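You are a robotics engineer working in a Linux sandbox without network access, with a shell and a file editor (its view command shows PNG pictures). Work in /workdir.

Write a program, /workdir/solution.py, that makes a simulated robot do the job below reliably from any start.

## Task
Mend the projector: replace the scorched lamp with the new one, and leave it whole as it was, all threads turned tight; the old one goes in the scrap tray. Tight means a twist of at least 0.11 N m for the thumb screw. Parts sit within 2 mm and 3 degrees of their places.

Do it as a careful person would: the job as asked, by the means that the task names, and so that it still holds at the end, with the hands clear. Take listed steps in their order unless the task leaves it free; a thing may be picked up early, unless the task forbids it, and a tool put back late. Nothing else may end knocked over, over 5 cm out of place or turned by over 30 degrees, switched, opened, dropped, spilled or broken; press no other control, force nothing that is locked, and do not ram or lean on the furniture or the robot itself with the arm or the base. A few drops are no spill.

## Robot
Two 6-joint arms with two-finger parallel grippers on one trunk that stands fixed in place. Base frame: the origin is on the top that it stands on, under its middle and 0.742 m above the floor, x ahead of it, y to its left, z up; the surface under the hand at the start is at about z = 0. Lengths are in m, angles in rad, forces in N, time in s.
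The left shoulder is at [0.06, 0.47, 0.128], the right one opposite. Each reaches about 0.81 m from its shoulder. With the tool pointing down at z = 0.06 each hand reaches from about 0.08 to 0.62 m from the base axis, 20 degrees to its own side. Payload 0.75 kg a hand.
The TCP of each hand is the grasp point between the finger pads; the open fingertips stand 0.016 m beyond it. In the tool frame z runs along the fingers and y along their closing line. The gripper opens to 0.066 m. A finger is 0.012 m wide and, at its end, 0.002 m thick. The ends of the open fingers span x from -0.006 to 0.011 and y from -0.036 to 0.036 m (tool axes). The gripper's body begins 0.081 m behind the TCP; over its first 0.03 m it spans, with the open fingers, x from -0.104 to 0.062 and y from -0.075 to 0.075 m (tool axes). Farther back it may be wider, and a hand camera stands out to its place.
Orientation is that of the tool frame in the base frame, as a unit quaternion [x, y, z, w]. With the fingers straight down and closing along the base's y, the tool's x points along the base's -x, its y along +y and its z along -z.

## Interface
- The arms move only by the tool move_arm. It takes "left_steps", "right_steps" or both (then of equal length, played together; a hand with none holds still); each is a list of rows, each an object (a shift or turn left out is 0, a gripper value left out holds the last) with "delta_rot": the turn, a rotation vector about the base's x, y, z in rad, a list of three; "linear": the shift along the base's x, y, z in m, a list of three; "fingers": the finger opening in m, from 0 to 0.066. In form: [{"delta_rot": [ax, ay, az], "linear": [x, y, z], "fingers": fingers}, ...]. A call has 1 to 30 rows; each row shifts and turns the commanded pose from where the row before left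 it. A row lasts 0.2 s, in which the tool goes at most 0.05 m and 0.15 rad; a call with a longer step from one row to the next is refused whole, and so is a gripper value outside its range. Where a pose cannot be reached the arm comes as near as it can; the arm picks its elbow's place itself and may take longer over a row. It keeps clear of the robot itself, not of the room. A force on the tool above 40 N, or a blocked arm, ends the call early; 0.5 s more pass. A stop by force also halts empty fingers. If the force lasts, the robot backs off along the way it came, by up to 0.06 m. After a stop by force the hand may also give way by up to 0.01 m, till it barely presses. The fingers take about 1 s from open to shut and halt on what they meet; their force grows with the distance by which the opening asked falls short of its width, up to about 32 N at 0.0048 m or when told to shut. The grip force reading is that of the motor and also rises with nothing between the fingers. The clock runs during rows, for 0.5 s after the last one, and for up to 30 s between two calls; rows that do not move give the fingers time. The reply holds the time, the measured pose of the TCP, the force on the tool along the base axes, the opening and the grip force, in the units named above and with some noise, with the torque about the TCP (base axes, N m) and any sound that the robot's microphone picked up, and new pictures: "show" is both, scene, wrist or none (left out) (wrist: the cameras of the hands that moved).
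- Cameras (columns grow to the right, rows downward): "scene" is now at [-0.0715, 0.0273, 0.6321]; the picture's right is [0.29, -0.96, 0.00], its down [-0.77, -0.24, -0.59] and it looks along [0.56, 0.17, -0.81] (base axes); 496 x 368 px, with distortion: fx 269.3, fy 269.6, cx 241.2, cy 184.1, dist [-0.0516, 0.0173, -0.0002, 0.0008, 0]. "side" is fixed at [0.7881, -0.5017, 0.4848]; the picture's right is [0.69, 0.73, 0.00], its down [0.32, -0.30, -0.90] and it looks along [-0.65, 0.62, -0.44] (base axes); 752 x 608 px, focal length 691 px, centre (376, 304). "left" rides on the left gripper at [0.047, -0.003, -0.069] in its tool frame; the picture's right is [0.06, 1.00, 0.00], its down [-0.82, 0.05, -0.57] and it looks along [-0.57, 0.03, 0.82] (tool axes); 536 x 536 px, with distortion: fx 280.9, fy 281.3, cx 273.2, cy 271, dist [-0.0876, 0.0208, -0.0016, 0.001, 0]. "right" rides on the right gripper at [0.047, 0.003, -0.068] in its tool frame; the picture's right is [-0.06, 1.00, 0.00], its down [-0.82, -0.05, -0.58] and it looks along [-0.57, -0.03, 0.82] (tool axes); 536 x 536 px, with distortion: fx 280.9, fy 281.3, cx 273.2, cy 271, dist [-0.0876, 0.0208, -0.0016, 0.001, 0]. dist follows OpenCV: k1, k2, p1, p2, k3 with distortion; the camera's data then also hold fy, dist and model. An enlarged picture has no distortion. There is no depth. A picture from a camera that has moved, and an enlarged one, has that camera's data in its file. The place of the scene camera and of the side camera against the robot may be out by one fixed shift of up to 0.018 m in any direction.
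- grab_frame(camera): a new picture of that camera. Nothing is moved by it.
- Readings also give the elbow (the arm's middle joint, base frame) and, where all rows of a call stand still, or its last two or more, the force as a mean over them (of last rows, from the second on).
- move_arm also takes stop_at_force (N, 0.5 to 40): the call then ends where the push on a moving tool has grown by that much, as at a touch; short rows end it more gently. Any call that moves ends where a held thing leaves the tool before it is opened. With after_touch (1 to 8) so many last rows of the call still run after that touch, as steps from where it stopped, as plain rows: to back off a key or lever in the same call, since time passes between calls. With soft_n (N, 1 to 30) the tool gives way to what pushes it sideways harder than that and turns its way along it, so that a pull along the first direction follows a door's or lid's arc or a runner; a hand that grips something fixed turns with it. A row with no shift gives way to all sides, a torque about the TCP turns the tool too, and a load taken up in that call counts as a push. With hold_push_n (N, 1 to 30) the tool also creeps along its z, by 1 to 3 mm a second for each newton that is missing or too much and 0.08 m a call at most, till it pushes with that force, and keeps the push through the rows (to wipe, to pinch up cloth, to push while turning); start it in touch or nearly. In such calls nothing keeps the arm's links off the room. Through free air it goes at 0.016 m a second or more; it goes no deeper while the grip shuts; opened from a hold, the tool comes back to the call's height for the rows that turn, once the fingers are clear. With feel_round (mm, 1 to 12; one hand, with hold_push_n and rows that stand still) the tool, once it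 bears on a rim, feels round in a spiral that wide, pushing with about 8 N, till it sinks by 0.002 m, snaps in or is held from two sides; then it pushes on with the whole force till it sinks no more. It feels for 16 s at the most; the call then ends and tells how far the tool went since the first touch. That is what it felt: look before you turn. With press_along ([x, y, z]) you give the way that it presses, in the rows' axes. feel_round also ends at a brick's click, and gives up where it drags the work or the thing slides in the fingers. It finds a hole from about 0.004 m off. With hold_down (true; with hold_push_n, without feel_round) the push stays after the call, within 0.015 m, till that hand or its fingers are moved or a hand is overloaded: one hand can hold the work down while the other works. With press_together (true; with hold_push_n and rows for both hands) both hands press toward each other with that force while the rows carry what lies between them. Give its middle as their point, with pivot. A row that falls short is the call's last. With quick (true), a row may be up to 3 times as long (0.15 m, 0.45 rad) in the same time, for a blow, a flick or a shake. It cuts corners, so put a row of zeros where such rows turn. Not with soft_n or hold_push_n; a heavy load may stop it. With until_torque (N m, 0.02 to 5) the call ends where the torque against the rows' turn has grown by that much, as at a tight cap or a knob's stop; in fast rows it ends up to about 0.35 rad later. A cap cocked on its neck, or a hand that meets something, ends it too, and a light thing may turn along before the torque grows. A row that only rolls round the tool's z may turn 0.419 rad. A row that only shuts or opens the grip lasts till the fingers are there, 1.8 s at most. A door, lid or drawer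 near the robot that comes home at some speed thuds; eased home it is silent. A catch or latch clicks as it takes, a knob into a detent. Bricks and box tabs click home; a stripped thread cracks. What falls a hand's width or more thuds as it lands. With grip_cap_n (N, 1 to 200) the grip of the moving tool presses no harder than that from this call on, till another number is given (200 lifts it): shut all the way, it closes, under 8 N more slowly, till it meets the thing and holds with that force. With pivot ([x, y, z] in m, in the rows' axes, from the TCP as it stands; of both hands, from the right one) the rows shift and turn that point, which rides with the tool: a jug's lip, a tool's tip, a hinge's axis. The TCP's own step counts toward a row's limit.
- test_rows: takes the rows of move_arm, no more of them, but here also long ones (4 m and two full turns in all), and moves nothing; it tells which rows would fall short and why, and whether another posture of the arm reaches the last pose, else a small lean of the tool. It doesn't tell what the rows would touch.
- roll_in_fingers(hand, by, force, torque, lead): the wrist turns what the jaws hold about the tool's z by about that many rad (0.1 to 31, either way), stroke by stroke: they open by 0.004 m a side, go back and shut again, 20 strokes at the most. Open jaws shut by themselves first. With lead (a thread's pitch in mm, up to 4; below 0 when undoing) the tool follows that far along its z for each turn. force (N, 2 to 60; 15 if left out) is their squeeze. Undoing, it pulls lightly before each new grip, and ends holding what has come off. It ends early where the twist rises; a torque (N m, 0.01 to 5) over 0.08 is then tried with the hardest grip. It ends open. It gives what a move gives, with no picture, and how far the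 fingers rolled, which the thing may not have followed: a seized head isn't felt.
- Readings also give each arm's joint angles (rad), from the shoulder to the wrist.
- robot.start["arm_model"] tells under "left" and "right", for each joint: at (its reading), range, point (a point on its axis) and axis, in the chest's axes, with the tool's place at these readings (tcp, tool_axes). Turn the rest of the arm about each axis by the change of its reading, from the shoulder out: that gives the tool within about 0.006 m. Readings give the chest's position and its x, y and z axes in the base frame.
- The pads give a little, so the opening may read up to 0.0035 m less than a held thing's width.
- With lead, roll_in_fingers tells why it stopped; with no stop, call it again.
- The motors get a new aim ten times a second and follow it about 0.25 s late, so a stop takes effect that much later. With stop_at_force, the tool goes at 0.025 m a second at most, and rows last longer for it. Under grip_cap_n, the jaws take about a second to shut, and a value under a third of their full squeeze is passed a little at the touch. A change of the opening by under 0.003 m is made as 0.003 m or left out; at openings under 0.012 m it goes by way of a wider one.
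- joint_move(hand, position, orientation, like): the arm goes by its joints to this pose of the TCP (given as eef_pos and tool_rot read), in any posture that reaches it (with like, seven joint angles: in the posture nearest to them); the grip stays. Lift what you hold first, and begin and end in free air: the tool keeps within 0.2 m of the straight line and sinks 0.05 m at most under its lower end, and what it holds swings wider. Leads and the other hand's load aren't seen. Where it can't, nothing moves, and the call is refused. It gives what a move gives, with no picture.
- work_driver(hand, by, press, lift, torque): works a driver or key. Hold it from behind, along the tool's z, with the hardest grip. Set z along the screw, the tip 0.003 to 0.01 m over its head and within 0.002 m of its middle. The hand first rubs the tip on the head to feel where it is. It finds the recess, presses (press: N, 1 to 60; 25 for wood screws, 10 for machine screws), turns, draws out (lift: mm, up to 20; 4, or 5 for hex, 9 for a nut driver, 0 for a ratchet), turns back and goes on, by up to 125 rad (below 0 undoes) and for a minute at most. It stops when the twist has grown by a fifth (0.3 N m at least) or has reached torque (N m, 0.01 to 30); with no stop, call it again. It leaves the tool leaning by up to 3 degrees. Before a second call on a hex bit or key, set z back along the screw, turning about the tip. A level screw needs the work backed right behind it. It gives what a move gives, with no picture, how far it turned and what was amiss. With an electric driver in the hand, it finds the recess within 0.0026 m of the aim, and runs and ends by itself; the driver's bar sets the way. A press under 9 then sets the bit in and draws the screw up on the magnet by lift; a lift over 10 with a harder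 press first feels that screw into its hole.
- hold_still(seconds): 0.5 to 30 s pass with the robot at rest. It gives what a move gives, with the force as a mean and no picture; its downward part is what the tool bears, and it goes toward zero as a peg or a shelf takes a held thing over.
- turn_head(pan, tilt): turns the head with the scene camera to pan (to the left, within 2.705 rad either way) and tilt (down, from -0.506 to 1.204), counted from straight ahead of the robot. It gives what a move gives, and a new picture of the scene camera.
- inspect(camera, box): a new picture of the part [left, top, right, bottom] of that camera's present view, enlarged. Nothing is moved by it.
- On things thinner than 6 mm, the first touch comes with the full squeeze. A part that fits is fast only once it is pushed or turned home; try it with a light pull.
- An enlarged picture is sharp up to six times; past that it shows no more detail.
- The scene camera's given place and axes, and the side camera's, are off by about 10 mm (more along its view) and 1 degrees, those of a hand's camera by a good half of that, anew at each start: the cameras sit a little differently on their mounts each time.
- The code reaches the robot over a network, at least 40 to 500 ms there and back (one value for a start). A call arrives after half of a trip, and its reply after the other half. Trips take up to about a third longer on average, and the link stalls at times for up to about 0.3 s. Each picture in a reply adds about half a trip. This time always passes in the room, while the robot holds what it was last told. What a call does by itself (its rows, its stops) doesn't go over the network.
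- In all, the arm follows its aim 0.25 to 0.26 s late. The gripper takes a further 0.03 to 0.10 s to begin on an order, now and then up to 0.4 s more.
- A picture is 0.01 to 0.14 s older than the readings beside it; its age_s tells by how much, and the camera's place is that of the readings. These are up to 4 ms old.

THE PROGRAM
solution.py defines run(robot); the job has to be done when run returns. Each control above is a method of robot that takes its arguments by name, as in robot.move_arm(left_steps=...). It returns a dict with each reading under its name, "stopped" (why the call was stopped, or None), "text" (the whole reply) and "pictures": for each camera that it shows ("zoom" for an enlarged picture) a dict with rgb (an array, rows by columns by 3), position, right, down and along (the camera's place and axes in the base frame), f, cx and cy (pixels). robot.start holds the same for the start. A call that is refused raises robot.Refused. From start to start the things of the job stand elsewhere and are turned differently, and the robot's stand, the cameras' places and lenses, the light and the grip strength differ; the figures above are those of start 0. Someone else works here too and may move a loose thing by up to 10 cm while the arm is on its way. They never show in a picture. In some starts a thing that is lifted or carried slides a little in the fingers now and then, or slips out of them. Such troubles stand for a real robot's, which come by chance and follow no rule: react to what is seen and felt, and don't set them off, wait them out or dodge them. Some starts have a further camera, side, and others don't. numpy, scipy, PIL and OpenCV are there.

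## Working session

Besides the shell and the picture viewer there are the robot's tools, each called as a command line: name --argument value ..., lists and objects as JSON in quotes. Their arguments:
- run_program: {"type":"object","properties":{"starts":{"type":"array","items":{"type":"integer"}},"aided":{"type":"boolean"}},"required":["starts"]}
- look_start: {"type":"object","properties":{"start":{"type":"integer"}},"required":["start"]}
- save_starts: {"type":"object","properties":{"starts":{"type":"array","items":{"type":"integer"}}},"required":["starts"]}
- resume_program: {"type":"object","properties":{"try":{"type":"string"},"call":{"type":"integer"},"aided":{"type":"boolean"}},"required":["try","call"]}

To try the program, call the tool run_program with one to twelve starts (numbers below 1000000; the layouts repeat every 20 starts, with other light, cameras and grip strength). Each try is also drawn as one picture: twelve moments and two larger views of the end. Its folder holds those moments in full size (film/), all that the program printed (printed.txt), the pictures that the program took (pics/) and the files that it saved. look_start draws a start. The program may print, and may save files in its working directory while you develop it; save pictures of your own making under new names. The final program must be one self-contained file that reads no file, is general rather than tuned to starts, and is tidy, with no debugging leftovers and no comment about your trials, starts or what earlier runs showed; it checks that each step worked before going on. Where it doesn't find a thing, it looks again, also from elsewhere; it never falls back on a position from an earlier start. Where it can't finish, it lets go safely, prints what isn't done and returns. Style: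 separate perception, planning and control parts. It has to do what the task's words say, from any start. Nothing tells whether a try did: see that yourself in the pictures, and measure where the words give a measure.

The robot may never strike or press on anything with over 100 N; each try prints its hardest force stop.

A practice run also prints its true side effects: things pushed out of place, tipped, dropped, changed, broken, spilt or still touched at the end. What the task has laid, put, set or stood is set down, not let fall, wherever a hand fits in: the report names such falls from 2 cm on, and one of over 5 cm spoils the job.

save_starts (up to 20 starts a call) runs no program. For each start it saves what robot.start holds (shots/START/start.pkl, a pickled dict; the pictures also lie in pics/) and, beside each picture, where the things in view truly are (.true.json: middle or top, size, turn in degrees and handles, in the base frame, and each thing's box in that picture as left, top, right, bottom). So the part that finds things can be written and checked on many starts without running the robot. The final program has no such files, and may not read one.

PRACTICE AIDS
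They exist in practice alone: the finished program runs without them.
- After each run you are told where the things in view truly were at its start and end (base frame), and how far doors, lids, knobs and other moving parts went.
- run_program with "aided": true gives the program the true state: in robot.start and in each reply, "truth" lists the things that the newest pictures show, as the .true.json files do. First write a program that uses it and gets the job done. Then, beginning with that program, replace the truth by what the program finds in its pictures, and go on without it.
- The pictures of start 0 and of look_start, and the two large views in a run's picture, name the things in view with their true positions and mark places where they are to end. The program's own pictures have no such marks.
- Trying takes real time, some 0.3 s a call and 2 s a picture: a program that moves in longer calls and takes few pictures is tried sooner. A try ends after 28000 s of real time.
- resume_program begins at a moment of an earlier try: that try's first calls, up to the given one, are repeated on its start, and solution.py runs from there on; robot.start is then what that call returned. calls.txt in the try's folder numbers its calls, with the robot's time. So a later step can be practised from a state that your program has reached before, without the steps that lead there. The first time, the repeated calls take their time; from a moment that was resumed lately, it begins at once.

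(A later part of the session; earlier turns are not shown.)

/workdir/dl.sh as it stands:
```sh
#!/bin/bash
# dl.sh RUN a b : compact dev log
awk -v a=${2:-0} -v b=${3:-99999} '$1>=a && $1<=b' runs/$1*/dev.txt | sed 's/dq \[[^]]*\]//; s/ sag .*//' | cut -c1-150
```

```bash
cd /workdir && cat src/c_shapes.py src/d_find.py
```

```text
# ----------------------------------------------------------------------------------------------
# Perception: the shapes of the fingers and of the job's things
# ----------------------------------------------------------------------------------------------

TOP = 0.107            # height of the projector's top; its frame lies there, in the middle of the lamp bay
TRAY_FLOOR = 0.004
LAMP_HOME = -0.025     # a seated lamp's top against the projector's top
LIP = 0.003            # the cover's lip stands this far below its plate
SCREW_Y = 0.056        # the screws sit this far to either side of the bay's middle
SCREW_HOME = 0.021     # height of a screw's top over the cover's underside when it sits right down
SCREW_HANG = 0.010     # how far its tip then stands out below the cover
SCREW_HEAD = 0.0215    # its head's width
SCREW_NECK = 0.023     # a screw's frame lies on its axis, this far below its top
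CASE = (-70, 140, -93, 197)                            # the projector's outline, mm
LAMP_BOX = np.array([[-29.6, -38.8, -56], [29.6, 38.8, 0]]) * MM


def box(x0, x1, y0, y1, z0, z1):
    return block(np.r_[rectangle(x0, x1, y0, y1, z0), rectangle(x0, x1, y0, y1, z1)])


def finger_edges(opening):
    """The straight edges of both fingers that the hand's camera sees, in the tool frame."""
    parts, faces = [], (unit([1, 0, -1]), np.zeros(3))
    for s in (-1, 1):
        near, far, root, ridge, shoulder = [
            (x, s * (opening / 2 / MM + y), z) for x, y, z in
            [(6.75, 0.1, 16), (-1.75, 0, 15.8), (-25.3, 6.54, -48), (8.44, 2.7, 14), (15.2, 17.56, -20)]]
        parts += [line(near, far, Z, STARK, faces, 0.5, 1.0), line(far, root, -X - s * Y, STARK, faces, 1.5, 1.5),
                  line(ridge, shoulder, X + s * Y + Z, STARK, faces, 1.0)]
    return Shape(*parts)


def gripper_blocks(opening):
    """What the gripper hides from its own camera, in the tool frame."""
    blade = [(-3, -1, 17), (9.5, -1, 17), (9.5, 3.5, 17), (-3, 3.5, 17),
             (-32, 6, -60), (24, 5, -60), (24, 37, -60), (-32, 37, -60)]
    knuckle = [(x, y, z) for x, z in [(20, -38), (27, -50), (27, -75), (-30, -75)] for y in (4, 42)]
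    return Shape(box(-104, 25, -80, 80, -100, -75),
                 *[block([(x, s * (opening / 2 / MM + y), z) for x, y, z in corners])
                   for s in (-1, 1) for corners in (blade, knuckle)])


def projector_shape():
    """The projector's top: its warning label, its key panel and its rounded rim."""
    return Shape(
        patch(rectangle(53.1, 86.9, -54.9, 54.9, 0), BLUE, False, trim=1),
        patch(rectangle(60.1, 119.8, 74.1, 173.6, 0), BLUE, False, trim=1),
        *[patch(circle(88.1, 122.6 + k * 30.7, 1.3, 8.8, 12), BLUE, True, 4) for k in (-1, 0, 1)],
        solid([rectangle(*CASE, -3.5, 15), rectangle(-66.5, 136.5, -89.5, 193.5, 0, 11.5)], BLUE, True, 5))


def lettering_shape():
    """Straight edges of the warning label's big letters; each runs with the yellow to its left."""
    edges = [(75.6, 33.93, 82.5, 33.93), (82.5, 32.32, 77, 32.32), (75.35, 28.6, 75.35, 33.7), (81.5, 22.68, 75.8, 20.61),
             (75.6, 19.22, 82.5, 19.22), (82.5, 11.68, 75.6, 11.68), (82.8, 9.8, 82.8, 6), (77.8, 8.65, 75.6, 8.65),
             (75.3, -7.9, 75.3, -3), (80.5, -20.33, 77.5, -20.33), (75.8, -25.68, 81.5, -24.17), (81.5, -33.93, 75.8, -32.39)]
    return Shape(*[line((x0, y0, 0), (x1, y1, 0), (y0 - y1, x1 - x0, 0), LIGHT, step=1.5) for x0, y0, x1, y1 in edges])


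def bay_shape():
    """What the cover hides: the bay's rim and the two brass inserts."""
    rim = rectangle(-30.75, 30.75, -40, 40, 0)
    return Shape(*[line(a, b, Z - unit(np.cross(Z, b - a)), BLUE, (Z, unit(np.cross(Z, b - a))), 2, 4)
                   for a, b in zip(rim, np.roll(rim, -1, 0))],
                 *[patch(circle(0, s * SCREW_Y / MM, 0.1, 5, 12), BLUE, False) for s in (-1, 1)])


def case_blocks():
    """The projector's body round its bay."""
    x0, x1, y0, y1 = CASE
    return Shape(*[box(*part, -TOP / MM, 0) for part in
                   [(x0, -31, y0, y1), (31, x1, y0, y1), (x0, x1, 40, y1), (x0, x1, y0, -40)]])


def cover_shape():
    """The lamp cover; its frame lies in the middle of the plate's underside."""
    return Shape(
        solid([rectangle(-42, 42, -69.05, 69.05, z, 6.1) for z in (0.1, 2.74)], WARM, False),
        *[patch(rectangle(x - 1.2, x + 1.2, -35, 35, 3.8), LIGHT, False, 4) for x in (-30, -24, -18, 18, 24, 30)],
        box(-6.5, 6.5, -18.5, 18.5, 4, 20.5))


def lamp_marks(tab_channel):
    """A lamp's tab and the marks beside it; its frame lies at the foot of the tab, x away from the lens."""
    tab = [rectangle(-5.9, 5.9, -20.7, 20.7, z, 1.8, 1) for z in (0, 19.3)] + [rectangle(-4, 4, -19, 19, 21.1, 0.7, 1)]
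    return Shape(solid(tab, tab_channel, True, 2, skip_foot=True),
                 patch(rectangle(-27.2, -10.2, -28.75, 28.75, 0.1), LIGHT, True, 2, 0.5),
                 patch(rectangle(11, 27, -33.7, 10, 0.1), BLUE, True, 2, 0.5),
                 patch([(29.7, 16, 0.3), (29.7, 25.3, 0.3), (17.1, 37.9, 0.3), (7.8, 37.9, 0.3)], YELLOW, True, 2, 0.3))


def lamp_shape(tab_channel):
    def ring(z, inset):
        x, y, cut = 29.6 - inset, 38.8 - inset, 13.6 - 0.586 * inset
        return [(x, y - cut, z), (x - cut, y, z), (-x, y, z), (-x, -y, z), (x, -y, z)]

    label = [(29.7, -21.9, -34.5), (29.7, 21.9, -34.5), (29.7, 21.9, -16.5), (29.7, -21.9, -16.5)]
    return Shape(solid([ring(-55.6, 2.6), ring(-52.8, 0), ring(0, 0)], LIGHT, False), lamp_marks(tab_channel),
                 patch(label, STARK, True, 2, 0.5))


PROJECTOR, CASE_BLOCKS, COVER = projector_shape(), case_blocks(), cover_shape()
PROJECTOR_CLOSE_UP = Shape(PROJECTOR, lettering_shape(), bay_shape())
SCREW = solid([circle(0, 0, SCREW_NECK / MM - z, 11.15) for z in (13.1, 2.4)], LIGHT, False)
NEW_LAMP, OLD_LAMP = lamp_shape(GREEN), lamp_shape(RED)
TRAY = solid([rectangle(-70, 70, -85, 85, z) for z in (0, 28)], RED, True, 4)
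TRAY_WALLS = Shape(*[box(*part, 0, 28) for part in
                     [(-70, -67, -85, 85), (67, 70, -85, 85), (-70, 70, -85, -82), (-70, 70, 82, 85)]])


# ----------------------------------------------------------------------------------------------
# Perception: finding things whose place is not known yet
# ----------------------------------------------------------------------------------------------

LOOSE = np.array([0.03, 0.03, 0.03, 0.1, 0.1, 0.1])     # slack of a fit that may move freely
FLAT = np.array([0.02, 0.02, 0.02, 0.05, 0.05, 0.05])   # slack of a fit near a resting pose


def hand_camera_mount(picture, nominal, opening):
    """The camera's true pose in the tool frame, from how the fingers lie in its picture."""
    def across(view, guess, shift_px):
        return pose(at=guess[:3, 3] + view.camera[:3, :2] @ (shift_px / picture.focal * 0.09))

    guesses = [pose(at=nominal[:3, 2] * depth) for depth in np.arange(-0.021, 0.0211, 0.003)]
    fit = search([View(picture, nominal)], finger_edges(opening), guesses, [0.008, 0.005, 0.008, 0.007, 0.007, 0.007],
                 30, across, prior=np.eye(4))
    return inv(fit.pose) @ nominal, fit


def peaks(view, level, score, size, least=0.3):
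    """Places on a level plane where a patch of that size outscores its surroundings, best first."""
    cell = 0.005
    grid = np.stack(np.meshgrid(np.arange(-0.2, 0.65, cell), np.arange(-0.7, 0.75, cell), [level]), -1)[:, :, 0]
    points = apply(inv(view.camera), grid)
    pixels = view.picture.project(points)
    seen = view.picture.inside(pixels) & (points[..., 2] > 0.6 * np.hypot(points[..., 0], points[..., 1]))
    seen[seen] = ~view.obstacles.hides(grid[seen], view.camera[:3, 3])
    if not seen.any():
        return []
    channels = [view.picture.sample(channel, pixels, 1.0) for channel in CHANNELS]
    values = np.where(seen, score(channels, np.median(channels[LIGHT][seen])), 0).astype(np.float32)
    contrast = ndimage.gaussian_filter(values, 0.3 * size / cell) - 0.7 * ndimage.gaussian_filter(values, size / cell)
    found = (contrast == ndimage.maximum_filter(contrast, int(size / cell))) & (contrast > least)
    return list(grid[found][np.argsort(-contrast[found])])


def is_yellow(channels, usual):
    return channels[YELLOW] > 0.75 * channels[LIGHT] + 10


def is_red(channels, usual):
    return channels[RED] > 0.9 * channels[LIGHT] + 10


def is_dark(channels, usual):
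    return (channels[LIGHT] < 0.5 * usual) + 2.0 * (channels[GREEN] > 0.8 * channels[LIGHT] + 15)


def is_bluish(channels, usual):
    return (channels[BLUE] > 1.03 * channels[LIGHT]) & (channels[LIGHT] < usual)


def spun(at, rots, count, span=2 * np.pi):
    """Poses at a place: each of the orientations, turned about the upright in count steps."""
    return [pose(at=at) @ turn(Z * span * k / count) @ rot for rot in rots for k in range(count)]


def rummage(view, shape, guesses, reach, slack=FLAT):
    """The best fit from guesses that may be reach metres off sideways."""
    scale = view.picture.focal[0] / np.linalg.norm(guesses[0][:3, 3] - view.camera[:3, 3])
    blur = float(np.clip(np.round(0.005 * scale) / 2, 1, 4))
    return search([view], shape, guesses, slack, reach * scale, slid, 5, blur)


def track(view, shape, where, reach, slack=FLAT):
    """The fit of a thing that is expected within reach of a pose."""
    near = refine([view], shape, where, slack)
    if near.good(0.8) and near.firmness > 0.5:
        return near
    guesses = [moved(where, np.r_[0, 0, rise, 0, 0, yaw]) for rise in (0, -0.006, 0.006) for yaw in (0, -0.08, 0.08)]
    far = rummage(view, shape, guesses, reach)
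    return far if far.merit > 1.1 * near.merit else near


def best_of(fits, least):
    """The first fit that is clearly right, else the best one that is good enough, else None."""
    best = None
    for fit in fits:
        if fit.good(least) and (best is None or fit.share > best.share):
            best = fit
        if fit.good(least + 0.15):
            break
    return best


def lamp_height(up):
    """Height of a resting lamp's frame over its support, if its own axis up points upward."""
    return -np.min(LAMP_BOX @ up)


def lamp_rest(up):
    """The pose of a lamp that rests with its own axis up pointing upward, its body's middle over the origin."""
    rest = shift(z=lamp_height(up)) @ upended(up)
    return shift(*-apply(rest, LAMP_BOX.mean(0))[:2]) @ rest


def hanging(side):
    """The pose of a screw that sits right down in its hole, in the cover's frame."""
    return shift(0, side * SCREW_Y, SCREW_HOME - SCREW_NECK)


def screw_rests(cover, side):
    """Poses of a screw in a hole of the cover: upright at several heights, or tipped to any side."""
    hole = cover @ shift(0, side * SCREW_Y, 0.0027)
    tipped = [turn(X * 0.54) @ shift(z=0.002)]
    return [hole @ shift(z=z) for z in (-0.0047, 0, 0.0053)] + [hole @ rest for rest in spun((0, 0, 0), tipped, 16)]


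def upward_axis(thing):
    """The thing's own axis that points most nearly upward."""
    return max([X, -X, Y, -Y, Z, -Z], key=lambda axis: (thing[:3, :3] @ axis)[2])


def levelled(where, height):
    """A pose with its small tilt taken out, at that height."""
    rot = upended(where[:3, :3] @ upward_axis(where))[:3, :3] @ where[:3, :3]
    return pose(rot, np.r_[where[:2, 3], height])


def grounded(view, where, height):
    """A pose seen from afar, levelled and moved along its line of sight to that height."""
    return pose(levelled(where, height)[:3, :3], view.on_level(view.pixels(where[:3, 3]), height)[0])


def over_case(projector, point, margin=0.0):
    """Whether a point lies over the projector."""
    x, y, _ = apply(inv(projector), point) / MM
    return CASE[0] - margin / MM < x < CASE[1] + margin / MM and CASE[2] - margin / MM < y < CASE[3] + margin / MM


def spots_on_supports(view, projector, rise, score, size):
    """Likely places of a thing of that height on the projector or the table, at the height of the support."""
    on_top = [spot for spot in peaks(view, TOP + rise, score, size, 0.15) if over_case(projector, spot, 0.02)]
    on_table = [spot for spot in peaks(view, rise, score, size, 0.15) if not over_case(projector, spot, -0.02)]
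    return [spot - rise * Z for spot in on_table[:5] + on_top[:3]]


def find_projector(view):
    """The projector's pose in a view, or None."""
    fit = best_of((rummage(view, PROJECTOR, spun(spot, [shift(-0.07)], 48), 0.02)
                   for spot in peaks(view, TOP, is_yellow, 0.05, 0.15)[:5]), 0.45)
    return fit and grounded(view, fit.pose, TOP)


def find_tray(view):
    """The tray's pose in a view, or None."""
    fit = best_of((rummage(view, TRAY, spun(spot * [1, 1, 0], [np.eye(4)], 18, np.pi), 0.05)
                   for spot in peaks(view, 0.015, is_red, 0.12, 0.15)[:3]), 0.45)
    return fit and grounded(view, fit.pose, 0.0)


def find_cover(view, closer, projector, before):
    """The cover's pose in a view, or None; as both its ends look alike, it is taken to have turned little."""
    fit = best_of((rummage(closer(view, spot, 0.11), COVER, spun(spot + LIP * Z, [np.eye(4)], 24, np.pi), 0.04)
                   for spot in spots_on_supports(view, projector, LIP, is_bluish, 0.09)), 0.45)
    if fit is None:
        return None
    where = fit.pose @ turn(Z * np.pi * (fit.pose[:3, 0] @ before[:3, 0] < 0))
    return grounded(view, where, LIP + TOP * (where[2, 3] > TOP / 2))


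def right_way_round(view, shape, fit, lead=1.0):
    """A lamp's fit, or its twin turned about the tab if that leads by a factor; the outline alone suits both."""
    twin = refine([view], shape, fit.pose @ turn(Z * np.pi), FLAT)
    return twin if twin.merit > lead * fit.merit else fit


def find_lamp(view, closer, projector, shape):
    """A lamp's pose in a view, or None; closer gives a better view round a point."""
    def fit_at(spot):
        near = closer(view, spot + 0.035 * Z, 0.085)
        return right_way_round(near, shape, rummage(near, shape, spun(spot, rests, 24), 0.035))

    rests = [lamp_rest(up) for up in (X, Z, -X, Y, -Y)]
    fit = best_of(map(fit_at, spots_on_supports(view, projector, 0.035, is_dark, 0.07)), 0.45)
    if fit is None:
        return None
    height = lamp_height(upward_axis(fit.pose))
    return grounded(view, fit.pose, height + TOP * (fit.pose[2, 3] - height > TOP / 2))
```

```bash
cd /workdir && cat src/e_plan.py; cat devtail.py; cat build.py
```

```text
# ----------------------------------------------------------------------------------------------
# Planning: reach, clearance and routes of one arm
# ----------------------------------------------------------------------------------------------

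class Kinematics:
    """The six turning joints of one arm, from the model that the robot tells."""

    def __init__(self, model, chest):
        self.offsets = np.zeros(6)       # true joint angles less read ones
        self.used = [i for i, axis in enumerate(model["axis"]) if np.any(axis)]
        self.at = np.array(model["at"])[self.used]
        self.range = np.array(model["range"])[self.used]
        self.axes = np.array([unit(model["axis"][i]) for i in self.used])
        self.points = np.array(model["point"])[self.used] + chest
        self.tool = pose(Rotation.from_matrix(np.array(model["tool_axes"]).T).as_matrix(), model["tcp"] + chest)
        self.shoulder = self.points[1]
        self.roll_sense = np.sign(self.axes[5] @ self.tool[:3, 2])

    def chain(self, joints):
        """The tool's pose, and each joint's axis and a point on it."""
        link, axes, points = np.eye(4), [], []
        for axis, point, angle in zip(self.axes, self.points, joints - self.at):
            axes.append(link[:3, :3] @ axis)
            points.append(link[:3, :3] @ point + link[:3, 3])
            rot = cv2.Rodrigues(axis * angle)[0]
            link = link @ pose(rot, point - rot @ point)
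        return link @ self.tool, np.array(axes), np.array(points)

    def forward(self, joints):
        """The tool's pose and its Jacobian."""
        tool, axes, points = self.chain(joints)
        return tool, np.c_[np.cross(axes, tool[:3, 3] - points), axes].T

    def solve(self, target, near):
        """The joint angles next to near that give the target pose, or None; their ranges are not checked."""
        joints = np.array(near, float)
        for _ in range(25):
            tool, jacobian = self.forward(joints)
            miss = gap(tool, target)
            if np.abs(miss).max() < 2e-5:
                return joints
            step = np.linalg.solve(jacobian.T @ jacobian + 1e-6 * np.eye(6), jacobian.T @ miss)
            joints += step * min(1, 0.5 / np.abs(step).max())
        return None

    def stretch(self, tool):
        """Distance of the wrist from the shoulder."""
        return np.linalg.norm(apply(tool, (0, 0, -0.2)) - self.shoulder)

    def allows(self, joints, margin):
        """Whether the joints keep a margin from their stops, and the wrist from its straight position."""
        if joints is None:
            return False
        read = joints - self.offsets
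        return read[4] > 0.15 + margin and np.all((read > self.range[:, 0] + margin) & (read < self.range[:, 1] - margin))

    def posture(self, tool):
        """Joint angles, elbow up, that reach a pose with some ease, or None."""
        if self.stretch(tool) > 0.592:
            return None
        facing = heading(apply(tool, (0, 0, -0.2)) - self.shoulder)
        waist = self.at[0] + self.axes[0, 2] * wrap(facing - heading(self.points[4] - self.shoulder))
        joints = np.array([waist, 0.2, 1.7, 0, 1.2, 0])
        seed = self.chain(joints)[0]
        twist = inv(seed) @ upended(-seed[:3, 2]).T @ upended(-tool[:3, 2]) @ tool
        joints[5] = self.roll_sense * heading(twist[:3, 0])
        joints = self.solve(tool, joints)
        if joints is not None:
            joints[5] = wrap(joints[5])
        return joints if self.allows(joints, 0.15) and abs(joints[3]) < 1.5 else None


def spread(a, b, count):
    return np.linspace(np.asarray(a, float), np.asarray(b, float), count).reshape(-1, 3)


def finger_points(opening):
    """Points on the fingers' outer corners, in the tool frame."""
    y = opening / 2 / MM
    tips = [(-2, y, 16), (7, y, 16), (-2, y + 2.5, 16), (8.5, y + 2.5, 15)]
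    roots = [(-28, y + 7, -56), (24, y + 5, -56), (-28, y + 35, -56), (24, y + 35, -56)]
    points = spread(tips, roots, 10)
    return MM * np.r_[points, points * [1, -1, 1]]


def palm_points():
    """Points on the gripper's body and its cameras, in the tool frame."""
    grid = [(x, y, z) for x in (-45, 0, 45) for y in np.linspace(-75, 75, 7) for z in (-81, -115)]
    grid += [(x, y, z) for x in (-104, -75, 62) for y in (-45, 0, 45) for z in (-81, -115, -150)]
    return MM * np.array(grid + [(x, y, -57) for x in (35, 60) for y in (-15, 15)], float)


def box_points(low, high, count=3):
    """Points on a box's surface."""
    grid = np.stack(np.meshgrid(*np.linspace(low, high, count).T), -1).reshape(-1, 3)
    return grid[np.any((grid == low) | (grid == high), 1)]


def distances(points, shape):
    """How far each point stays outside a shape's blocks; near their corners it errs low."""
    return np.min([(points @ planes[:, :3].T + planes[:, 3]).max(1) for planes in shape.blocks], 0)


def post(a, b, radius):
    """A block round the stretch from a to b."""
    ring = apply(upended(unit(np.subtract(b, a))).T, circle(0, 0, 0, radius / MM, 8))
    return block(np.r_[ring + np.asarray(a) / MM, ring + np.asarray(b) / MM])


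def straight(start, goal, step, swing):
    """Poses on the straight way to a goal, the start left out."""
    way = gap(start, goal)
    count = int(max(np.linalg.norm(way[:3]) / step, np.linalg.norm(way[3:]) / swing)) + 1
    return [moved(start, way * (k + 1) / count) for k in range(count)]


def raised(tool, height):
    return shift(z=max(0.0, height - tool[2, 3])) @ tool


class Planner:
    """Tells which poses and routes one arm can take among obstacles."""

    PALM = palm_points()
    STEP, SWING = 0.03, 0.11

    def __init__(self, kinematics):
        self.kinematics = kinematics

    def clearance(self, tool, opening, obstacles, load=None):
        """The hand's least distance from obstacles, less a margin for each of its parts."""
        least = min(distances(apply(tool, finger_points(opening)), obstacles).min() - 0.003,
                    distances(apply(tool, self.PALM), obstacles).min() - 0.012,
                    distances(apply(tool, [(0, 0, -0.15), (0, 0, -0.2)]), obstacles).min() - 0.05)
        return least if load is None else min(least, distances(apply(tool, load), obstacles).min())

    def fits(self, tools, opening, obstacles):
        """Whether the hand can be at all of these poses."""
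        return (all(self.clearance(tool, opening, obstacles) >= 0 for tool in tools)
                and all(self.kinematics.posture(tool) is not None for tool in tools))

    def follows(self, joints, path):
        """The joint angles along a path, or None where the arm cannot follow it."""
        track = [joints]
        for tool in path:
            track.append(self.kinematics.solve(tool, track[-1]))
            if not self.kinematics.allows(track[-1], 0.01) or np.abs(track[-1] - track[-2]).max() > 0.5:
                return None
        return np.array(track)

    def level_way(self, joints, start, goal, bow):
        """A path from start to goal that turns as the joints would; bow blends it toward their arc."""
        near, far = self.kinematics.solve(start, joints), self.kinematics.posture(goal)
        if near is None or far is None:
            return None
        count = int(np.abs(far - near).sum() / 0.05) + 2
        arc = [self.kinematics.chain(near + (far - near) * t)[0] for t in np.linspace(0, 1, count)]
        for tool, at in zip(arc, np.linspace(start[:3, 3], goal[:3, 3], count)):
            tool[:3, 3] = at + bow * (tool[:3, 3] - at)
        path = [start]
        for tool, after in zip(arc[1:], arc[2:]):
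            ahead = gap(path[-1], after)
            if np.linalg.norm(ahead[:3]) > self.STEP or np.linalg.norm(ahead[3:]) > self.SWING:
                path.append(tool)
        return path[1:] + [goal]

    def route(self, joints, start, goal, opening, obstacles, load=None):
        """The lowest way up, across and down to a goal that keeps clear of the obstacles, or None."""
        heights = np.arange(min(start[2, 3], goal[2, 3]), 0.33, 0.015)
        best, most = None, -0.004
        for height, bow in ((height, bow) for height in heights for bow in (0, 1, 0.4)):
            up, over = raised(start, height), raised(goal, height)
            across = self.level_way(joints, up, over, bow)
            if across is None:
                continue
            spare = min([self.clearance(tool, opening, obstacles, load) for tool in across[:-1]], default=1.0)
            path = straight(start, up, 0.015, 1) + [up] + across + [over] + straight(over, goal, 0.015, 1)
            if spare > most and self.follows(joints, path) is not None:
                best, most = path, spare + 0.002
                if spare >= 0.012:
                    break
        return best

    def lookout(self, point, opening, obstacles):
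        """A pose from which the hand's camera sees a point from above, or None."""
        outward = pose(at=point) @ turn(Z * heading(point - self.kinematics.shoulder))
        poses = (outward @ turn(Y * (np.pi - lean)) @ shift(z=-back)
                 for back in (0.1, 0.14) for lean in np.radians([0, 15, -15, 30, 45]))
        return next((tool for tool in poses if self.fits([raised(tool, tool[2, 3] + 0.02), tool], opening, obstacles)), None)


# ----------------------------------------------------------------------------------------------
# Planning: grasps, and how to get a lamp upright
# ----------------------------------------------------------------------------------------------

class Grasp:
    """The tool's pose in a thing's frame, the width between the pads, and the opening to come with."""

    PAD = np.array([0.0025, 0, 0.008])     # the middle of the pads' ends, in the tool frame

    def __init__(self, point, closing, approach, width, opening):
        y, z = unit(closing), unit(approach)
        self.pose = pose(np.c_[np.cross(y, z), y, z], point) @ shift(*-self.PAD)
        self.width, self.opening = width, opening

    def poses(self, thing, back=0.04):
        """The tool's poses at the thing and drawn back from it."""
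        return [thing @ self.pose, thing @ self.pose @ shift(z=-back)]

    def lean(self, thing):
        return angle_between((thing @ self.pose)[:3, 2], -Z)


def handle_grasp(point, lean, side):
    """A grasp on the faces of an upright tab. The camera lies to that side in y, and the hand leans toward it."""
    return Grasp(point, side * X, -np.cos(lean) * Z - side * np.sin(lean) * Y, 0.012, 0.028)


def screw_grasps(tipped):
    """Grasps on the head of a screw with that pose in its hole, which close across the plane of its tilt."""
    up = tipped[:3, :3].T @ Z
    return [Grasp((0, 0, SCREW_NECK - 0.005), sense * np.cross(Z, up), -Z - share * (up - Z), SCREW_HEAD, 0.036)
            for share in (0.5, 0.0, 1.0) for sense in (1, -1)]


def lamp_grasps():
    """Grasps on a lamp's tab, by its faces or ends, and across its body, whose fingers stay off the rest."""
    grasps = []
    for s in (-1, 1):
        for angle in np.radians(np.arange(-80, 81, 10)):
            along, aside = np.cos(angle) * Z, np.sin(angle)
            grasps += [Grasp((0, 0, 0.013), s * X, -along - aside * Y, 0.012, 0.028),
                       Grasp((0, 0, 0.013), s * Y, -along - aside * X, 0.0415, 0.06)]
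        for out in (X, -X, Y, -Y):
            point = out * (LAMP_BOX[1] @ np.abs(out) - 0.011) - 0.028 * Z
            grasps.append(Grasp(point, s * Z, -out, 0.056, 0.066))
    body = box(*(LAMP_BOX.T.ravel() / MM))
    return [g for g in grasps if distances(apply(g.pose, finger_points(g.opening)), body).min() > 0.003]


LAMP_GRASPS = lamp_grasps()
LAMP_POINTS = box_points(*LAMP_BOX)
SCREW_TIPS = np.array([(0, s * SCREW_Y, -SCREW_HANG) for s in (-1, 1)])
COVER_POINTS = np.r_[box_points(np.array([-0.042, -0.069, 0]), np.array([0.042, 0.069, 0.004]), 4), SCREW_TIPS]


def bay_grasp(planner, projector, point, rise, side, least):
    """The least leaning grasp, from least degrees on, on a tab in the bay that the arm can lift by rise, or None."""
    for lean in np.radians(np.arange(least, 30, 4)):
        grasp = handle_grasp(point, lean, side)
        tool = projector @ shift(z=rise) @ grasp.pose
        if planner.kinematics.stretch(tool) < 0.58 + 0.02 * lean and planner.kinematics.posture(tool) is not None:
            return grasp
    return None


class LampPlanner:
    """Finds the next pick and place that brings a lamp to stand ready for a last grasp."""

    def __init__(self, planner, obstacles, last):
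        self.planner, self.obstacles, self.last = planner, obstacles, last
        shoulder = planner.kinematics.shoulder
        ring = [shoulder * [1, 1, 0] + radius * np.array([np.cos(a), np.sin(a), 0])
                for radius in (0.28, 0.34, 0.4) for a in np.radians([-60, -45, -30, -15, 0, 15])]
        self.spots = [spot for spot in ring if distances(spot[None] + 0.12 * Z, obstacles)[0] > 0.1
                      and distances(spot[None] + 0.1 * Z, obstacles)[0] > 0.095]

    def fits(self, lamp, grasp):
        return self.planner.fits(grasp.poses(lamp), grasp.opening, self.obstacles)

    def ready(self, lamp):
        return lamp[2, 2] > 0.95 and self.fits(lamp, self.last)

    def picks(self, lamp, lean=0.0):
        """The grasps that the lamp allows where it is, those that lean about so much first."""
        level = [g for g in LAMP_GRASPS if abs((lamp @ g.pose)[2, 1]) < 0.6 and g.lean(lamp) < 1.1]
        return [g for g in sorted(level, key=lambda g: abs(g.lean(lamp) - lean)) if self.fits(lamp, g)]

    def places(self, lamp, up, spots):
        """Poses over spots with the axis up pointing upward, those nearest the lamp's first."""
        poses = [place for spot in spots for place in spun(spot, [lamp_rest(up)], 12)]
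        return sorted(poses, key=lambda p: np.linalg.norm(gap(lamp, p) * [1, 1, 1, 0.1, 0.1, 0.1]))

    def put_away(self, lamp, in_hand, opening, spots):
        """A pose over one of the spots in which the hand can leave the lamp as it holds it, or None."""
        return next((place for place in self.places(lamp, upward_axis(lamp), spots)
                     if self.planner.fits([place @ inv(in_hand)], min(opening, 0.066), self.obstacles)), None)

    def standing_moves(self, lamp, count=None):
        """Grasps, each with the nearest place, that make the lamp ready at once."""
        places = self.places(lamp, Z, self.spots)[:count]
        for grasp in self.picks(lamp, 0.0 if lamp[2, 2] > 0.7 else 0.7):
            if grasp.lean(np.eye(4)) < 1.25:
                yield from islice(((grasp, p) for p in places if self.fits(p, grasp) and self.ready(p)), 1)

    def roomy_moves(self, lamp):
        """Grasps and places that only take the lamp to where it can be stood up."""
        picks = self.picks(lamp)
        for place in self.places(lamp, upward_axis(lamp), self.spots) if picks else []:
            grasp = next((g for g in picks if self.fits(place, g)), None)
            if grasp is not None and next(self.standing_moves(place, 40), None):
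                yield grasp, place

    def has_way(self, lamp, grasp, place):
        start, load = lamp @ grasp.pose, apply(inv(grasp.pose), LAMP_POINTS)
        return self.planner.route(self.planner.kinematics.posture(start), start, shift(z=0.02) @ place @ grasp.pose,
                                  grasp.width, self.obstacles, load) is not None

    def next_move(self, lamp):
        """The grasp and place of the next move, or None."""
        moves = chain(islice(self.standing_moves(lamp), 3), islice(self.roomy_moves(lamp), 6))
        return next((move for move in moves if self.has_way(lamp, *move)), None)


TABLE = box(-2000, 2000, -2000, 2000, -500, 0)


def stand(shoulders):
    """The head's pole and the arms' bases."""
    base = Shape(post((0, 0, 0), (0, 0, 0.02), 0.11), post((0, 0, 0), (0, 0, 0.19), 0.07), box(-200, 0, -50, 50, 0, 55))
    return Shape(post((0, 0, 0), (0, 0, 0.09), 0.05), post((0, 0, 0.08), (-0.13, 0, 0.45), 0.026),
                 *[base.placed(shift(*at[:2])) for at in shoulders])


def surroundings(projector):
    """The projector with its lens, and the room behind it in which its leaflet stands."""
    leaflet = block([(x, y, z) for x, z in [(165, -107), (290, 160), (480, 160), (480, -107)] for y in (-310, 400)])
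    return Shape(CASE_BLOCKS, box(-84, -70, 80, 165, -95, -12), leaflet).placed(projector)

# ===================== DEV ONLY =====================
import sys as _sys, pickle as _pickle, time as _time, os as _os, json as _json, traceback as _tb
_sys.path.insert(0,'/workdir')
from dev import draw as _draw
np.set_printoptions(precision=4,suppress=True,linewidth=190)
CFG=__CFG__
class _Log:
    def __init__(s,robot,n=0): s._r=robot;s.n=n;s.start=robot.start;s.Refused=robot.Refused;s.t=robot.start.get('t',0);s.last=robot.start
    def __getattr__(s,k):
        f=getattr(s._r,k)
        def g(**a):
            r=f(**a);s.n+=1;s.last=r;s.t=r.get('t',s.t)
            _pickle.dump((s.n,k,a,{x:y for x,y in r.items() if x not in('pictures','text','truth')}),open('log.pkl','ab'))
            odd={x:y for x,y in r.items() if y is not None and not x.startswith(('left_','right_','chest','head')) and x not in('text','t','pictures','truth','arm_model','taken') and 'stopped in' not in x and 'joints allow' not in x and 'so far' not in x}
            if odd and k!='inspect': _p('   !',k,str(odd)[:230])
            return r
        return g
_R=[None]
import builtins as _b
def _p(*a): _b.print(f'{_R[0].n:4d} {_R[0].t:5.0f}',*a,file=open('dev.txt','a'),flush=True)
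def print(*a): _b.print(f'[{_R[0].n}]',*a,flush=True);_p('>>>',*a)
def _f6(g): return f'{(g[:3]*1e3).round(1)}{np.degrees(g[3:]).round(1)}'.replace('  ',' ')
def _wrap(cls,name,after=None,before=None):
    f=getattr(cls,name)
    def g(self,*a,**k):
        b=before(self,*a,**k) if before else None
        r=f(self,*a,**k)
        if after: after(self,r,b,*a,**k)
        return r
    setattr(cls,name,g)
_FITS=[];_track=track
def track(view,shape,where,reach,*a,**k):
    f=_track(view,shape,where,reach,*a,**k);_FITS.append((view,shape,f,where));return f
_TW=[];_rw=right_way_round
def right_way_round(v,s,f,lead=1.0):
    r=_rw(v,s,f,lead)
    if lead>1: _TW.append(r if r is not f else None)
    return r
def _spot(self,r,b,arm,picture,thing,*a,**k):
    view,shape,f,where=_FITS[-1];del _FITS[:]
    if _TW and _TW[-1] is not None: f=_TW[-1];_p('  TWIN')
    del _TW[:]
    quiet=thing is self.projector and f.share>.8 and np.abs(gap(where,f.pose)[:3]).max()<.002 and not CFG.get('loud')
    if not quiet: _p('  spot',arm.name[0],thing.name,r,f'{f.share:.2f}/{int(f.count)}','d',_f6(gap(where,f.pose)),'dq',np.degrees(arm.kinematics.offsets).round(1),('local '+_f6(gap(np.eye(4),thing.local))) if thing.base is self.projector else '')
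    if f.share<.7 or CFG.get('loud'):
        cv2.imwrite(f'fit_{_R[0].n:04d}_{thing.name.replace(" ","")}.jpg',_draw(view,shape,f.pose,2,gamma=.7))
    _pickle.dump((_R[0].n,arm.name,thing.name,view.camera,where,f.pose,f.share,f.count,arm.pose,arm.opening,view.obstacles.blocks),open('fits.pkl','ab'))
_wrap(Workplace,'spot',_spot)
_wrap(Workplace,'detect',lambda s,r,b,thing,*a:_p('  detect',thing.name,r,_f6(gap(np.eye(4),thing.pose)) if r else '',f'{_time.process_time()-b:.1f}s'),lambda *a:_time.process_time())
_wrap(Arm,'settle',lambda s,r,b,target,within:(_R[0].n-b>4) and _p('  settle',_R[0].n-b,(s.miss(target)*1e3).round(1)),lambda *a,**k:_R[0].n)
_wrap(Arm,'travel',lambda s,r,b,goal,o:_p('  travel',s.name[0],goal[:3,3].round(3),'miss',(s.miss(goal)*1e3).round(1),f'{_R[0].t-b:.0f}s','sag',(s.sag*1e3).round()),lambda *a:_R[0].t)
_wrap(Arm,'push',lambda s,r,b,force:abs(force[2])>3 and _p('  push',force[2],r,'moved',_f6(gap(b,s.pose)),'F',_R[0].last[s.name+'_wrist_force'],s.opening),lambda s,f:s.pose)
_wrap(Arm,'touch_down',lambda s,r,b,e,*a,**k:_p('  touch',r,_f6(gap(e,s.pose))))
_wrap(Arm,'close',lambda s,r,b,w,*a:abs(w-.0215)>1e-4 and _p('  closed',w,s.opening))
_wrap(Arm,'calibrate',lambda s,r,b,p:s.mount is not b and _p('  mount',s.name[0],round(s.mount_share,2),_f6(gap(b,s.mount))),lambda s,p:s.mount)
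_wrap(Workplace,'screw_height',lambda s,r,b,arm,side:_p('  screw',side,round(r*1e3,2)))
_wrap(Arm,'roll',lambda s,r,b,angle,*a,**k:(abs(angle)<.06 or not r) and _p('  roll',round(angle,2),r,round(s.twist,3)))
_wrap(Handling,'aim',lambda s,r,b,*a,**k:_p('  aim',_R[0].n-b,round(r*1e3,1)),lambda *a,**k:_R[0].n)
_search=search
def search(views,shape,*a,**k):
    f=_search(views,shape,*a,**k)
    if shape is SCREW: _SF[:]=[views[0],f]
    return f
_SF=[]
def _screw(s,r,b,arm,picture,side):
    v,f=_SF;_p('  spot screw',side,f'{f.share:.2f}/{int(f.count)}',_f6(gap(hanging(side),r.local)))
    if CFG.get('loud') or f.share<.55: cv2.imwrite(f'fit_{_R[0].n:04d}_screw{side}.jpg',_draw(v,SCREW,f.pose,2,gamma=.7))
_wrap(Workplace,'spot_screw',_screw)
_wrap(Job,'screws_sink',lambda s,r,b,arm:_p('  sink',r,(apply(s.on_projector(s.cover),SCREW_TIPS)*1e3).round(1).tolist()))
_wrap(Handling,'pick',None,lambda s,arm,t,g:_p(' pick',t.name,g.width,'lean',round(np.degrees(g.lean(t.pose))),_f6(gap(np.eye(4),t.pose))))
class _Pk(_pickle.Pickler):
    def persistent_id(s,o): return 'robot' if o is _R[0] else ('cls:'+o.__name__ if isinstance(o,type) and o.__name__ in globals() and o.__module__==__name__ else ('glob:'+_G[id(o)] if id(o) in _G else None))
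class _Un(_pickle.Unpickler):
    def persistent_load(s,k): return _R[0] if k=='robot' else globals()[k.split(':')[1]]
_G={id(v):k for k,v in globals().items() if k.isupper() and isinstance(v,(Shape,np.ndarray))}
def _recover(self):
    if CFG.get('halt',1): raise SystemExit
_wrap(Job,'recover',None,_recover)
def _dump(job,k):
    for a in job.arms: a.heard=a.heard[-500:]
    _Pk(open(f'state_{k}.pkl','wb')).dump((_R[0].n,job))
_steps=Job.steps
def _logged(self):
    def one(k,name,step):
        def g():
            _p('STEP',k,name);_dump(self,f'{k}_{_R[0].n}')
            if k==CFG.get('stop'): raise SystemExit
            if CFG.get('hook'): exec(CFG['hook'],globals(),dict(job=self,k=k))
            step()
        return name,g
    return [one(k,*s) for k,s in enumerate(_steps(self)) if k>=CFG.get('first',0) and k not in CFG.get('skip',())]
Job.steps=_logged
_run=run
def run(robot):
    _R[0]=robot=_Log(robot)
    if CFG.get('state'):
        robot.n,job=_Un(open(CFG['state'],'rb')).load()
        cls=Job
        class _Same(cls):
            def __new__(c,robot): return job
        globals()['Job']=_Same
    try: _run(robot)
    except SystemExit: pass
    print('END t',round(_R[0].t),'cpu',round(_time.process_time()))
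import sys,glob
s=''.join(open(f).read() for f in sorted(glob.glob('/workdir/src/*.py')))
if len(sys.argv)>1:
    cfg=eval('dict('+sys.argv[1]+')')
    if 'state' in cfg:
        cfg['state']=glob.glob('/workdir/runs/'+cfg['state']+'*')[0]; cfg.setdefault('first',int(cfg['state'].split('state_')[1].split('_')[0]));print(cfg['state'])
    if 'hook' in cfg: cfg['hook']=open(cfg['hook']).read()
    s+=open('/workdir/devtail.py').read().replace('__CFG__',repr(cfg))
open('/workdir/solution.py','w').write(s);compile(s,'solution.py','exec');print(len(s.splitlines()),'lines')
```

```bash
cd /workdir && cat runs/032_start45/printed.txt | head -30; ./dl.sh 032_start45 255 350 | cut -c1-220
```

```text
[273] put the new lamp in: the new lamp catches in the bay
[315] put the new lamp in: the new lamp catches in the bay
[379] put the new lamp in: the new lamp catches at the bay's rim
[439] put the cover back: the cover slipped from the fingers
[666] The projector is mended.
[666] END t 1004 cpu 43
 255   430   spot l new lamp True 0.88/271 d [-0.2 0.2 0.3][ 0.1 -0. -0. ]  
 257   432   spot l new lamp True 0.87/259 d [-0.  0. -0.3][ 0. -0. -0.]  
 261   436   closed 0.012 0.0113
 262   443   travel l [ 0.219 -0.048  0.2  ] miss [ 7.1 11.3 28.6] 7s
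 263   443   spot l new lamp True 0.74/175 d [ 1.1 0.4 -4.7][ 1.6 -0.5 -0.3]  
 263   443   spot l projector True 0.89/176 d [ 1.8 -4.5 0.3][0.3 0.6 0.1]  
 265   445   spot l new lamp True 0.75/172 d [ 0. -0.2 -0. ][-1.2 0.2 0.4]  
 268   448   spot l new lamp True 0.76/175 d [-0. -0. 0.][-0.1 -0.  0. ]  
 268   448   aim 6 1.1
 270   450   spot l new lamp True 0.82/167 d [0. 0. 0.][ 0.1 -0. -0. ]  
 272   452   spot l new lamp True 0.81/156 d [ 0. -0.1 -0. ][-0.2 -0.1 0.1]  
 273   455 >>> put the new lamp in: the new lamp catches in the bay
 275   463   travel l [0.303 0.33  0.102] miss [ 4.1  2.9 14.9] 8s
 276   463   spot l new lamp True 0.84/193 d [ 0. 0. -0.][-0.1 0.2 0. ]  
 282   470   touch True [-0.3 -0.1 -0.9][-0.4 -0.1 -0. ]
 284   474 STEP 6 put the new lamp in
 285   478   travel l [0.302 0.33  0.175] miss [ 3.1  2.5 16.2] 4s
 286   478   spot l new lamp True 0.81/271 d [ 0.7 -0.2 0.5][ 0.4 -1.4 0.3]  
 286   478  pick new lamp 0.012 lean 16 [302.3 330.  55.5][ 0. -1.4 0.2]
 287   482   travel l [0.301 0.342 0.12 ] miss [ 2.1  3.7 16.4] 4s
 288   482   spot l new lamp True 0.88/289 d [0. 0.4 0.3][0.3 1.5 0.1]  
 290   483   spot l new lamp True 0.85/264 d [-0.3 -0.1 -0.1][-0. 0. -0.]  
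 292   485   spot l new lamp True 0.83/249 d [ 0.1 0.1 -0.1][-0. -0. -0.1]  
 295   488   closed 0.012 0.0113
 296   495   travel l [ 0.22  -0.054  0.199] miss [ 6.8 10.1 18.5] 7s
 297   495   spot l new lamp True 0.77/181 d [ 0.5 -0.1 -6.4][ 0.1 -0.5 -0.3]  
 299   496   spot l new lamp True 0.72/173 d [-0.  0.3 -0.2][ 2.5 -0.4 -0.4]  
 302   499   spot l new lamp True 0.74/176 d [ 0. -0.1 0. ][-0.9 0.1 0.1]  
 304   501   spot l new lamp True 0.77/181 d [ 0. -0.1 0.1][-1.  0.1 0.1]  
 307   503   spot l new lamp True 0.76/178 d [ 0. -0.1 0.1][-0.7 0.1 0.1]  
 309   505   spot l new lamp True 0.78/183 d [-0. -0. 0.][-0.1 0.  0. ]  
 312   508   spot l new lamp True 0.75/178 d [0. 0. 0.][ 0.1 -0. -0. ]  
 312   508   aim 16 0.9
 314   510   spot l new lamp True 0.76/180 d [-0. 0. -0.][ 0.1 -0.  0. ]  
 315   513 >>> put the new lamp in: the new lamp catches in the bay
 317   521   travel l [0.303 0.329 0.103] miss [3.5 4.9 5. ] 8s
 318   521   spot l new lamp True 0.86/212 d [ 0. -0.2 -6.5][-0.9 0.1 -0. ]  
 322   525   touch True [-0.1 1. -0.5][-0.4 -0.5 0.1]
 325   530 STEP 6 put the new lamp in
 326   534   travel l [0.303 0.331 0.175] miss [ 2.8  1.8 15.1] 4s
 327   534   spot l new lamp True 0.82/276 d [ 0.5 -0.4 0.1][ 0.3 -1.2 0. ]  
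 327   534  pick new lamp 0.012 lean 16 [302.4 330.9 55.4][-0.1 -1.4 0.1]
 328   538   travel l [0.301 0.343 0.12 ] miss [2.5 3.2 8.7] 4s
 329   538   spot l new lamp True 0.87/285 d [0. 1. 0.5][0.4 1.5 0.2]  
 331   540   spot l new lamp True 0.85/263 d [-0.3 -0.5 -0.4][ 0. -0.1 0. ]  
 333   541   spot l new lamp True 0.83/250 d [-0.3 -0.1 -0.2][-0. -0. -0.]  
 335   544   closed 0.012 0.0113
 336   550   travel l [ 0.221 -0.054  0.2  ] miss [ 7.2 12.4 21.9] 6s
 337   550   spot l new lamp True 0.76/178 d [-0.7 0. -3.1][ 0.1 -0.5 -0.3]  
 339   552   spot l new lamp True 0.75/177 d [ 0. -0. -0.][ 0.1 -0. -0.1]  
 339   552   spot l projector True 0.72/154 d [-0.4 0.8 -0. ][-0.1 -0.1 -0.6]  
 342   555   spot l new lamp True 0.76/180 d [-0. -0. -0.][-0.1 -0.  0.1]  
 344   556   spot l new lamp True 0.67/162 d [-0.  0.3 -0.2][ 2.7 -0.2 -0.3]  
 347   558   spot l new lamp True 0.68/164 d [-0. -0.1 0. ][-0.3 0. -0. ]  
 347   558   aim 11 1.2
 350   562   spot l new lamp True 0.63/153 d [-0.  0. -0.1][ 0.4 0.1 -0.1]  
```

```bash
cd /workdir && cat runs/032_start27/printed.txt | head -30; cat trec.py; cat dl.sh; cat tlog.py
```

```text
[176] undo the right screw: the right screw does not stand in its insert
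[198] undo the right screw: the right arm has no free way to [ 0.29 -0.01  0.18]
[202] undo the right screw: the right screw has been moved
[203] undo the right screw: the right arm cannot reach [ 0.3  -0.01  0.22]
[204] undo the right screw: the right arm cannot reach [ 0.3  -0.01  0.22]
[205] put things down: the right arm cannot reach [ 0.3  -0.01  0.22]
[207] Not done: undo the right screw; take the cover off; put the old lamp in the tray; put the new lamp in; put the cover back; tighten the left screw; tighten the right screw; take the hands clear
[207] END t 377 cpu 12
from dev import *
load('abcdef')
def records(f):
    out=[]
    with open(f,'rb') as h:
        while 1:
            try: out.append(pickle.load(h))
            except EOFError: return out
def shots(run):
    """call number -> picture file of grab_frame calls"""
    out={};used={'left':0,'right':0}
    files={c:sorted(glob.glob(f'{run}/pics/*_{c}.png')) for c in used}
    for c in used:
        n=[r[0] for r in records(run+'/log.pkl') if r[1]=='grab_frame' and r[2]['camera']==c]
        out.update(zip(n,files[c][-len(n):]))
    return out
def views(run,name):
    S=shots(run)
    for n,arm,nm,cam,exp,fit,share,count,ap,op,bl in records(run+'/fits.pkl'):
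        if nm==name:
            o=Shape();o.blocks=bl
            yield n,View(Picture(loadpic(S[n])),cam,o),exp,fit,share,count
#!/bin/bash
# dl.sh RUN a b : compact dev log
awk -v a=${2:-0} -v b=${3:-99999} '$1>=a && $1<=b' runs/$1*/dev.txt | sed 's/dq \[[^]]*\]//; s/ sag .*//' | cut -c1-150
from trec import *
run,a,b=sys.argv[1],int(sys.argv[2]),int(sys.argv[3])
np.set_printoptions(precision=1,suppress=True,linewidth=200)
for n,k,arg,r in records(glob.glob('runs/'+run+'*')[0]+'/log.pkl'):
    if a<=n<=b:
        if k!='move_arm': print(n,k,arg);continue
        h='left' if 'left_steps' in arg else 'right';rows=arg[h+'_steps']
        lin=sum(np.array(x.get('linear',[0,0,0.])) for x in rows);rot=sum(np.array(x.get('delta_rot',[0,0,0.])) for x in rows)
        R=Rotation.from_quat(r[h+'_tool_rot']).as_matrix()
        print(n,h[0],len(rows),lin*1e3,np.degrees(rot),[x['fingers'] for x in rows if 'fingers' in x],{x:y for x,y in arg.items() if 'steps' not in x},'->',np.array(r[h+'_eef_pos'])*1e3,'z',np.degrees(R[:2,2]),r[h+'_grip_width'],r[h+'_wrist_force'],r.get('stopped') or '',r.get('heard') or '')
```

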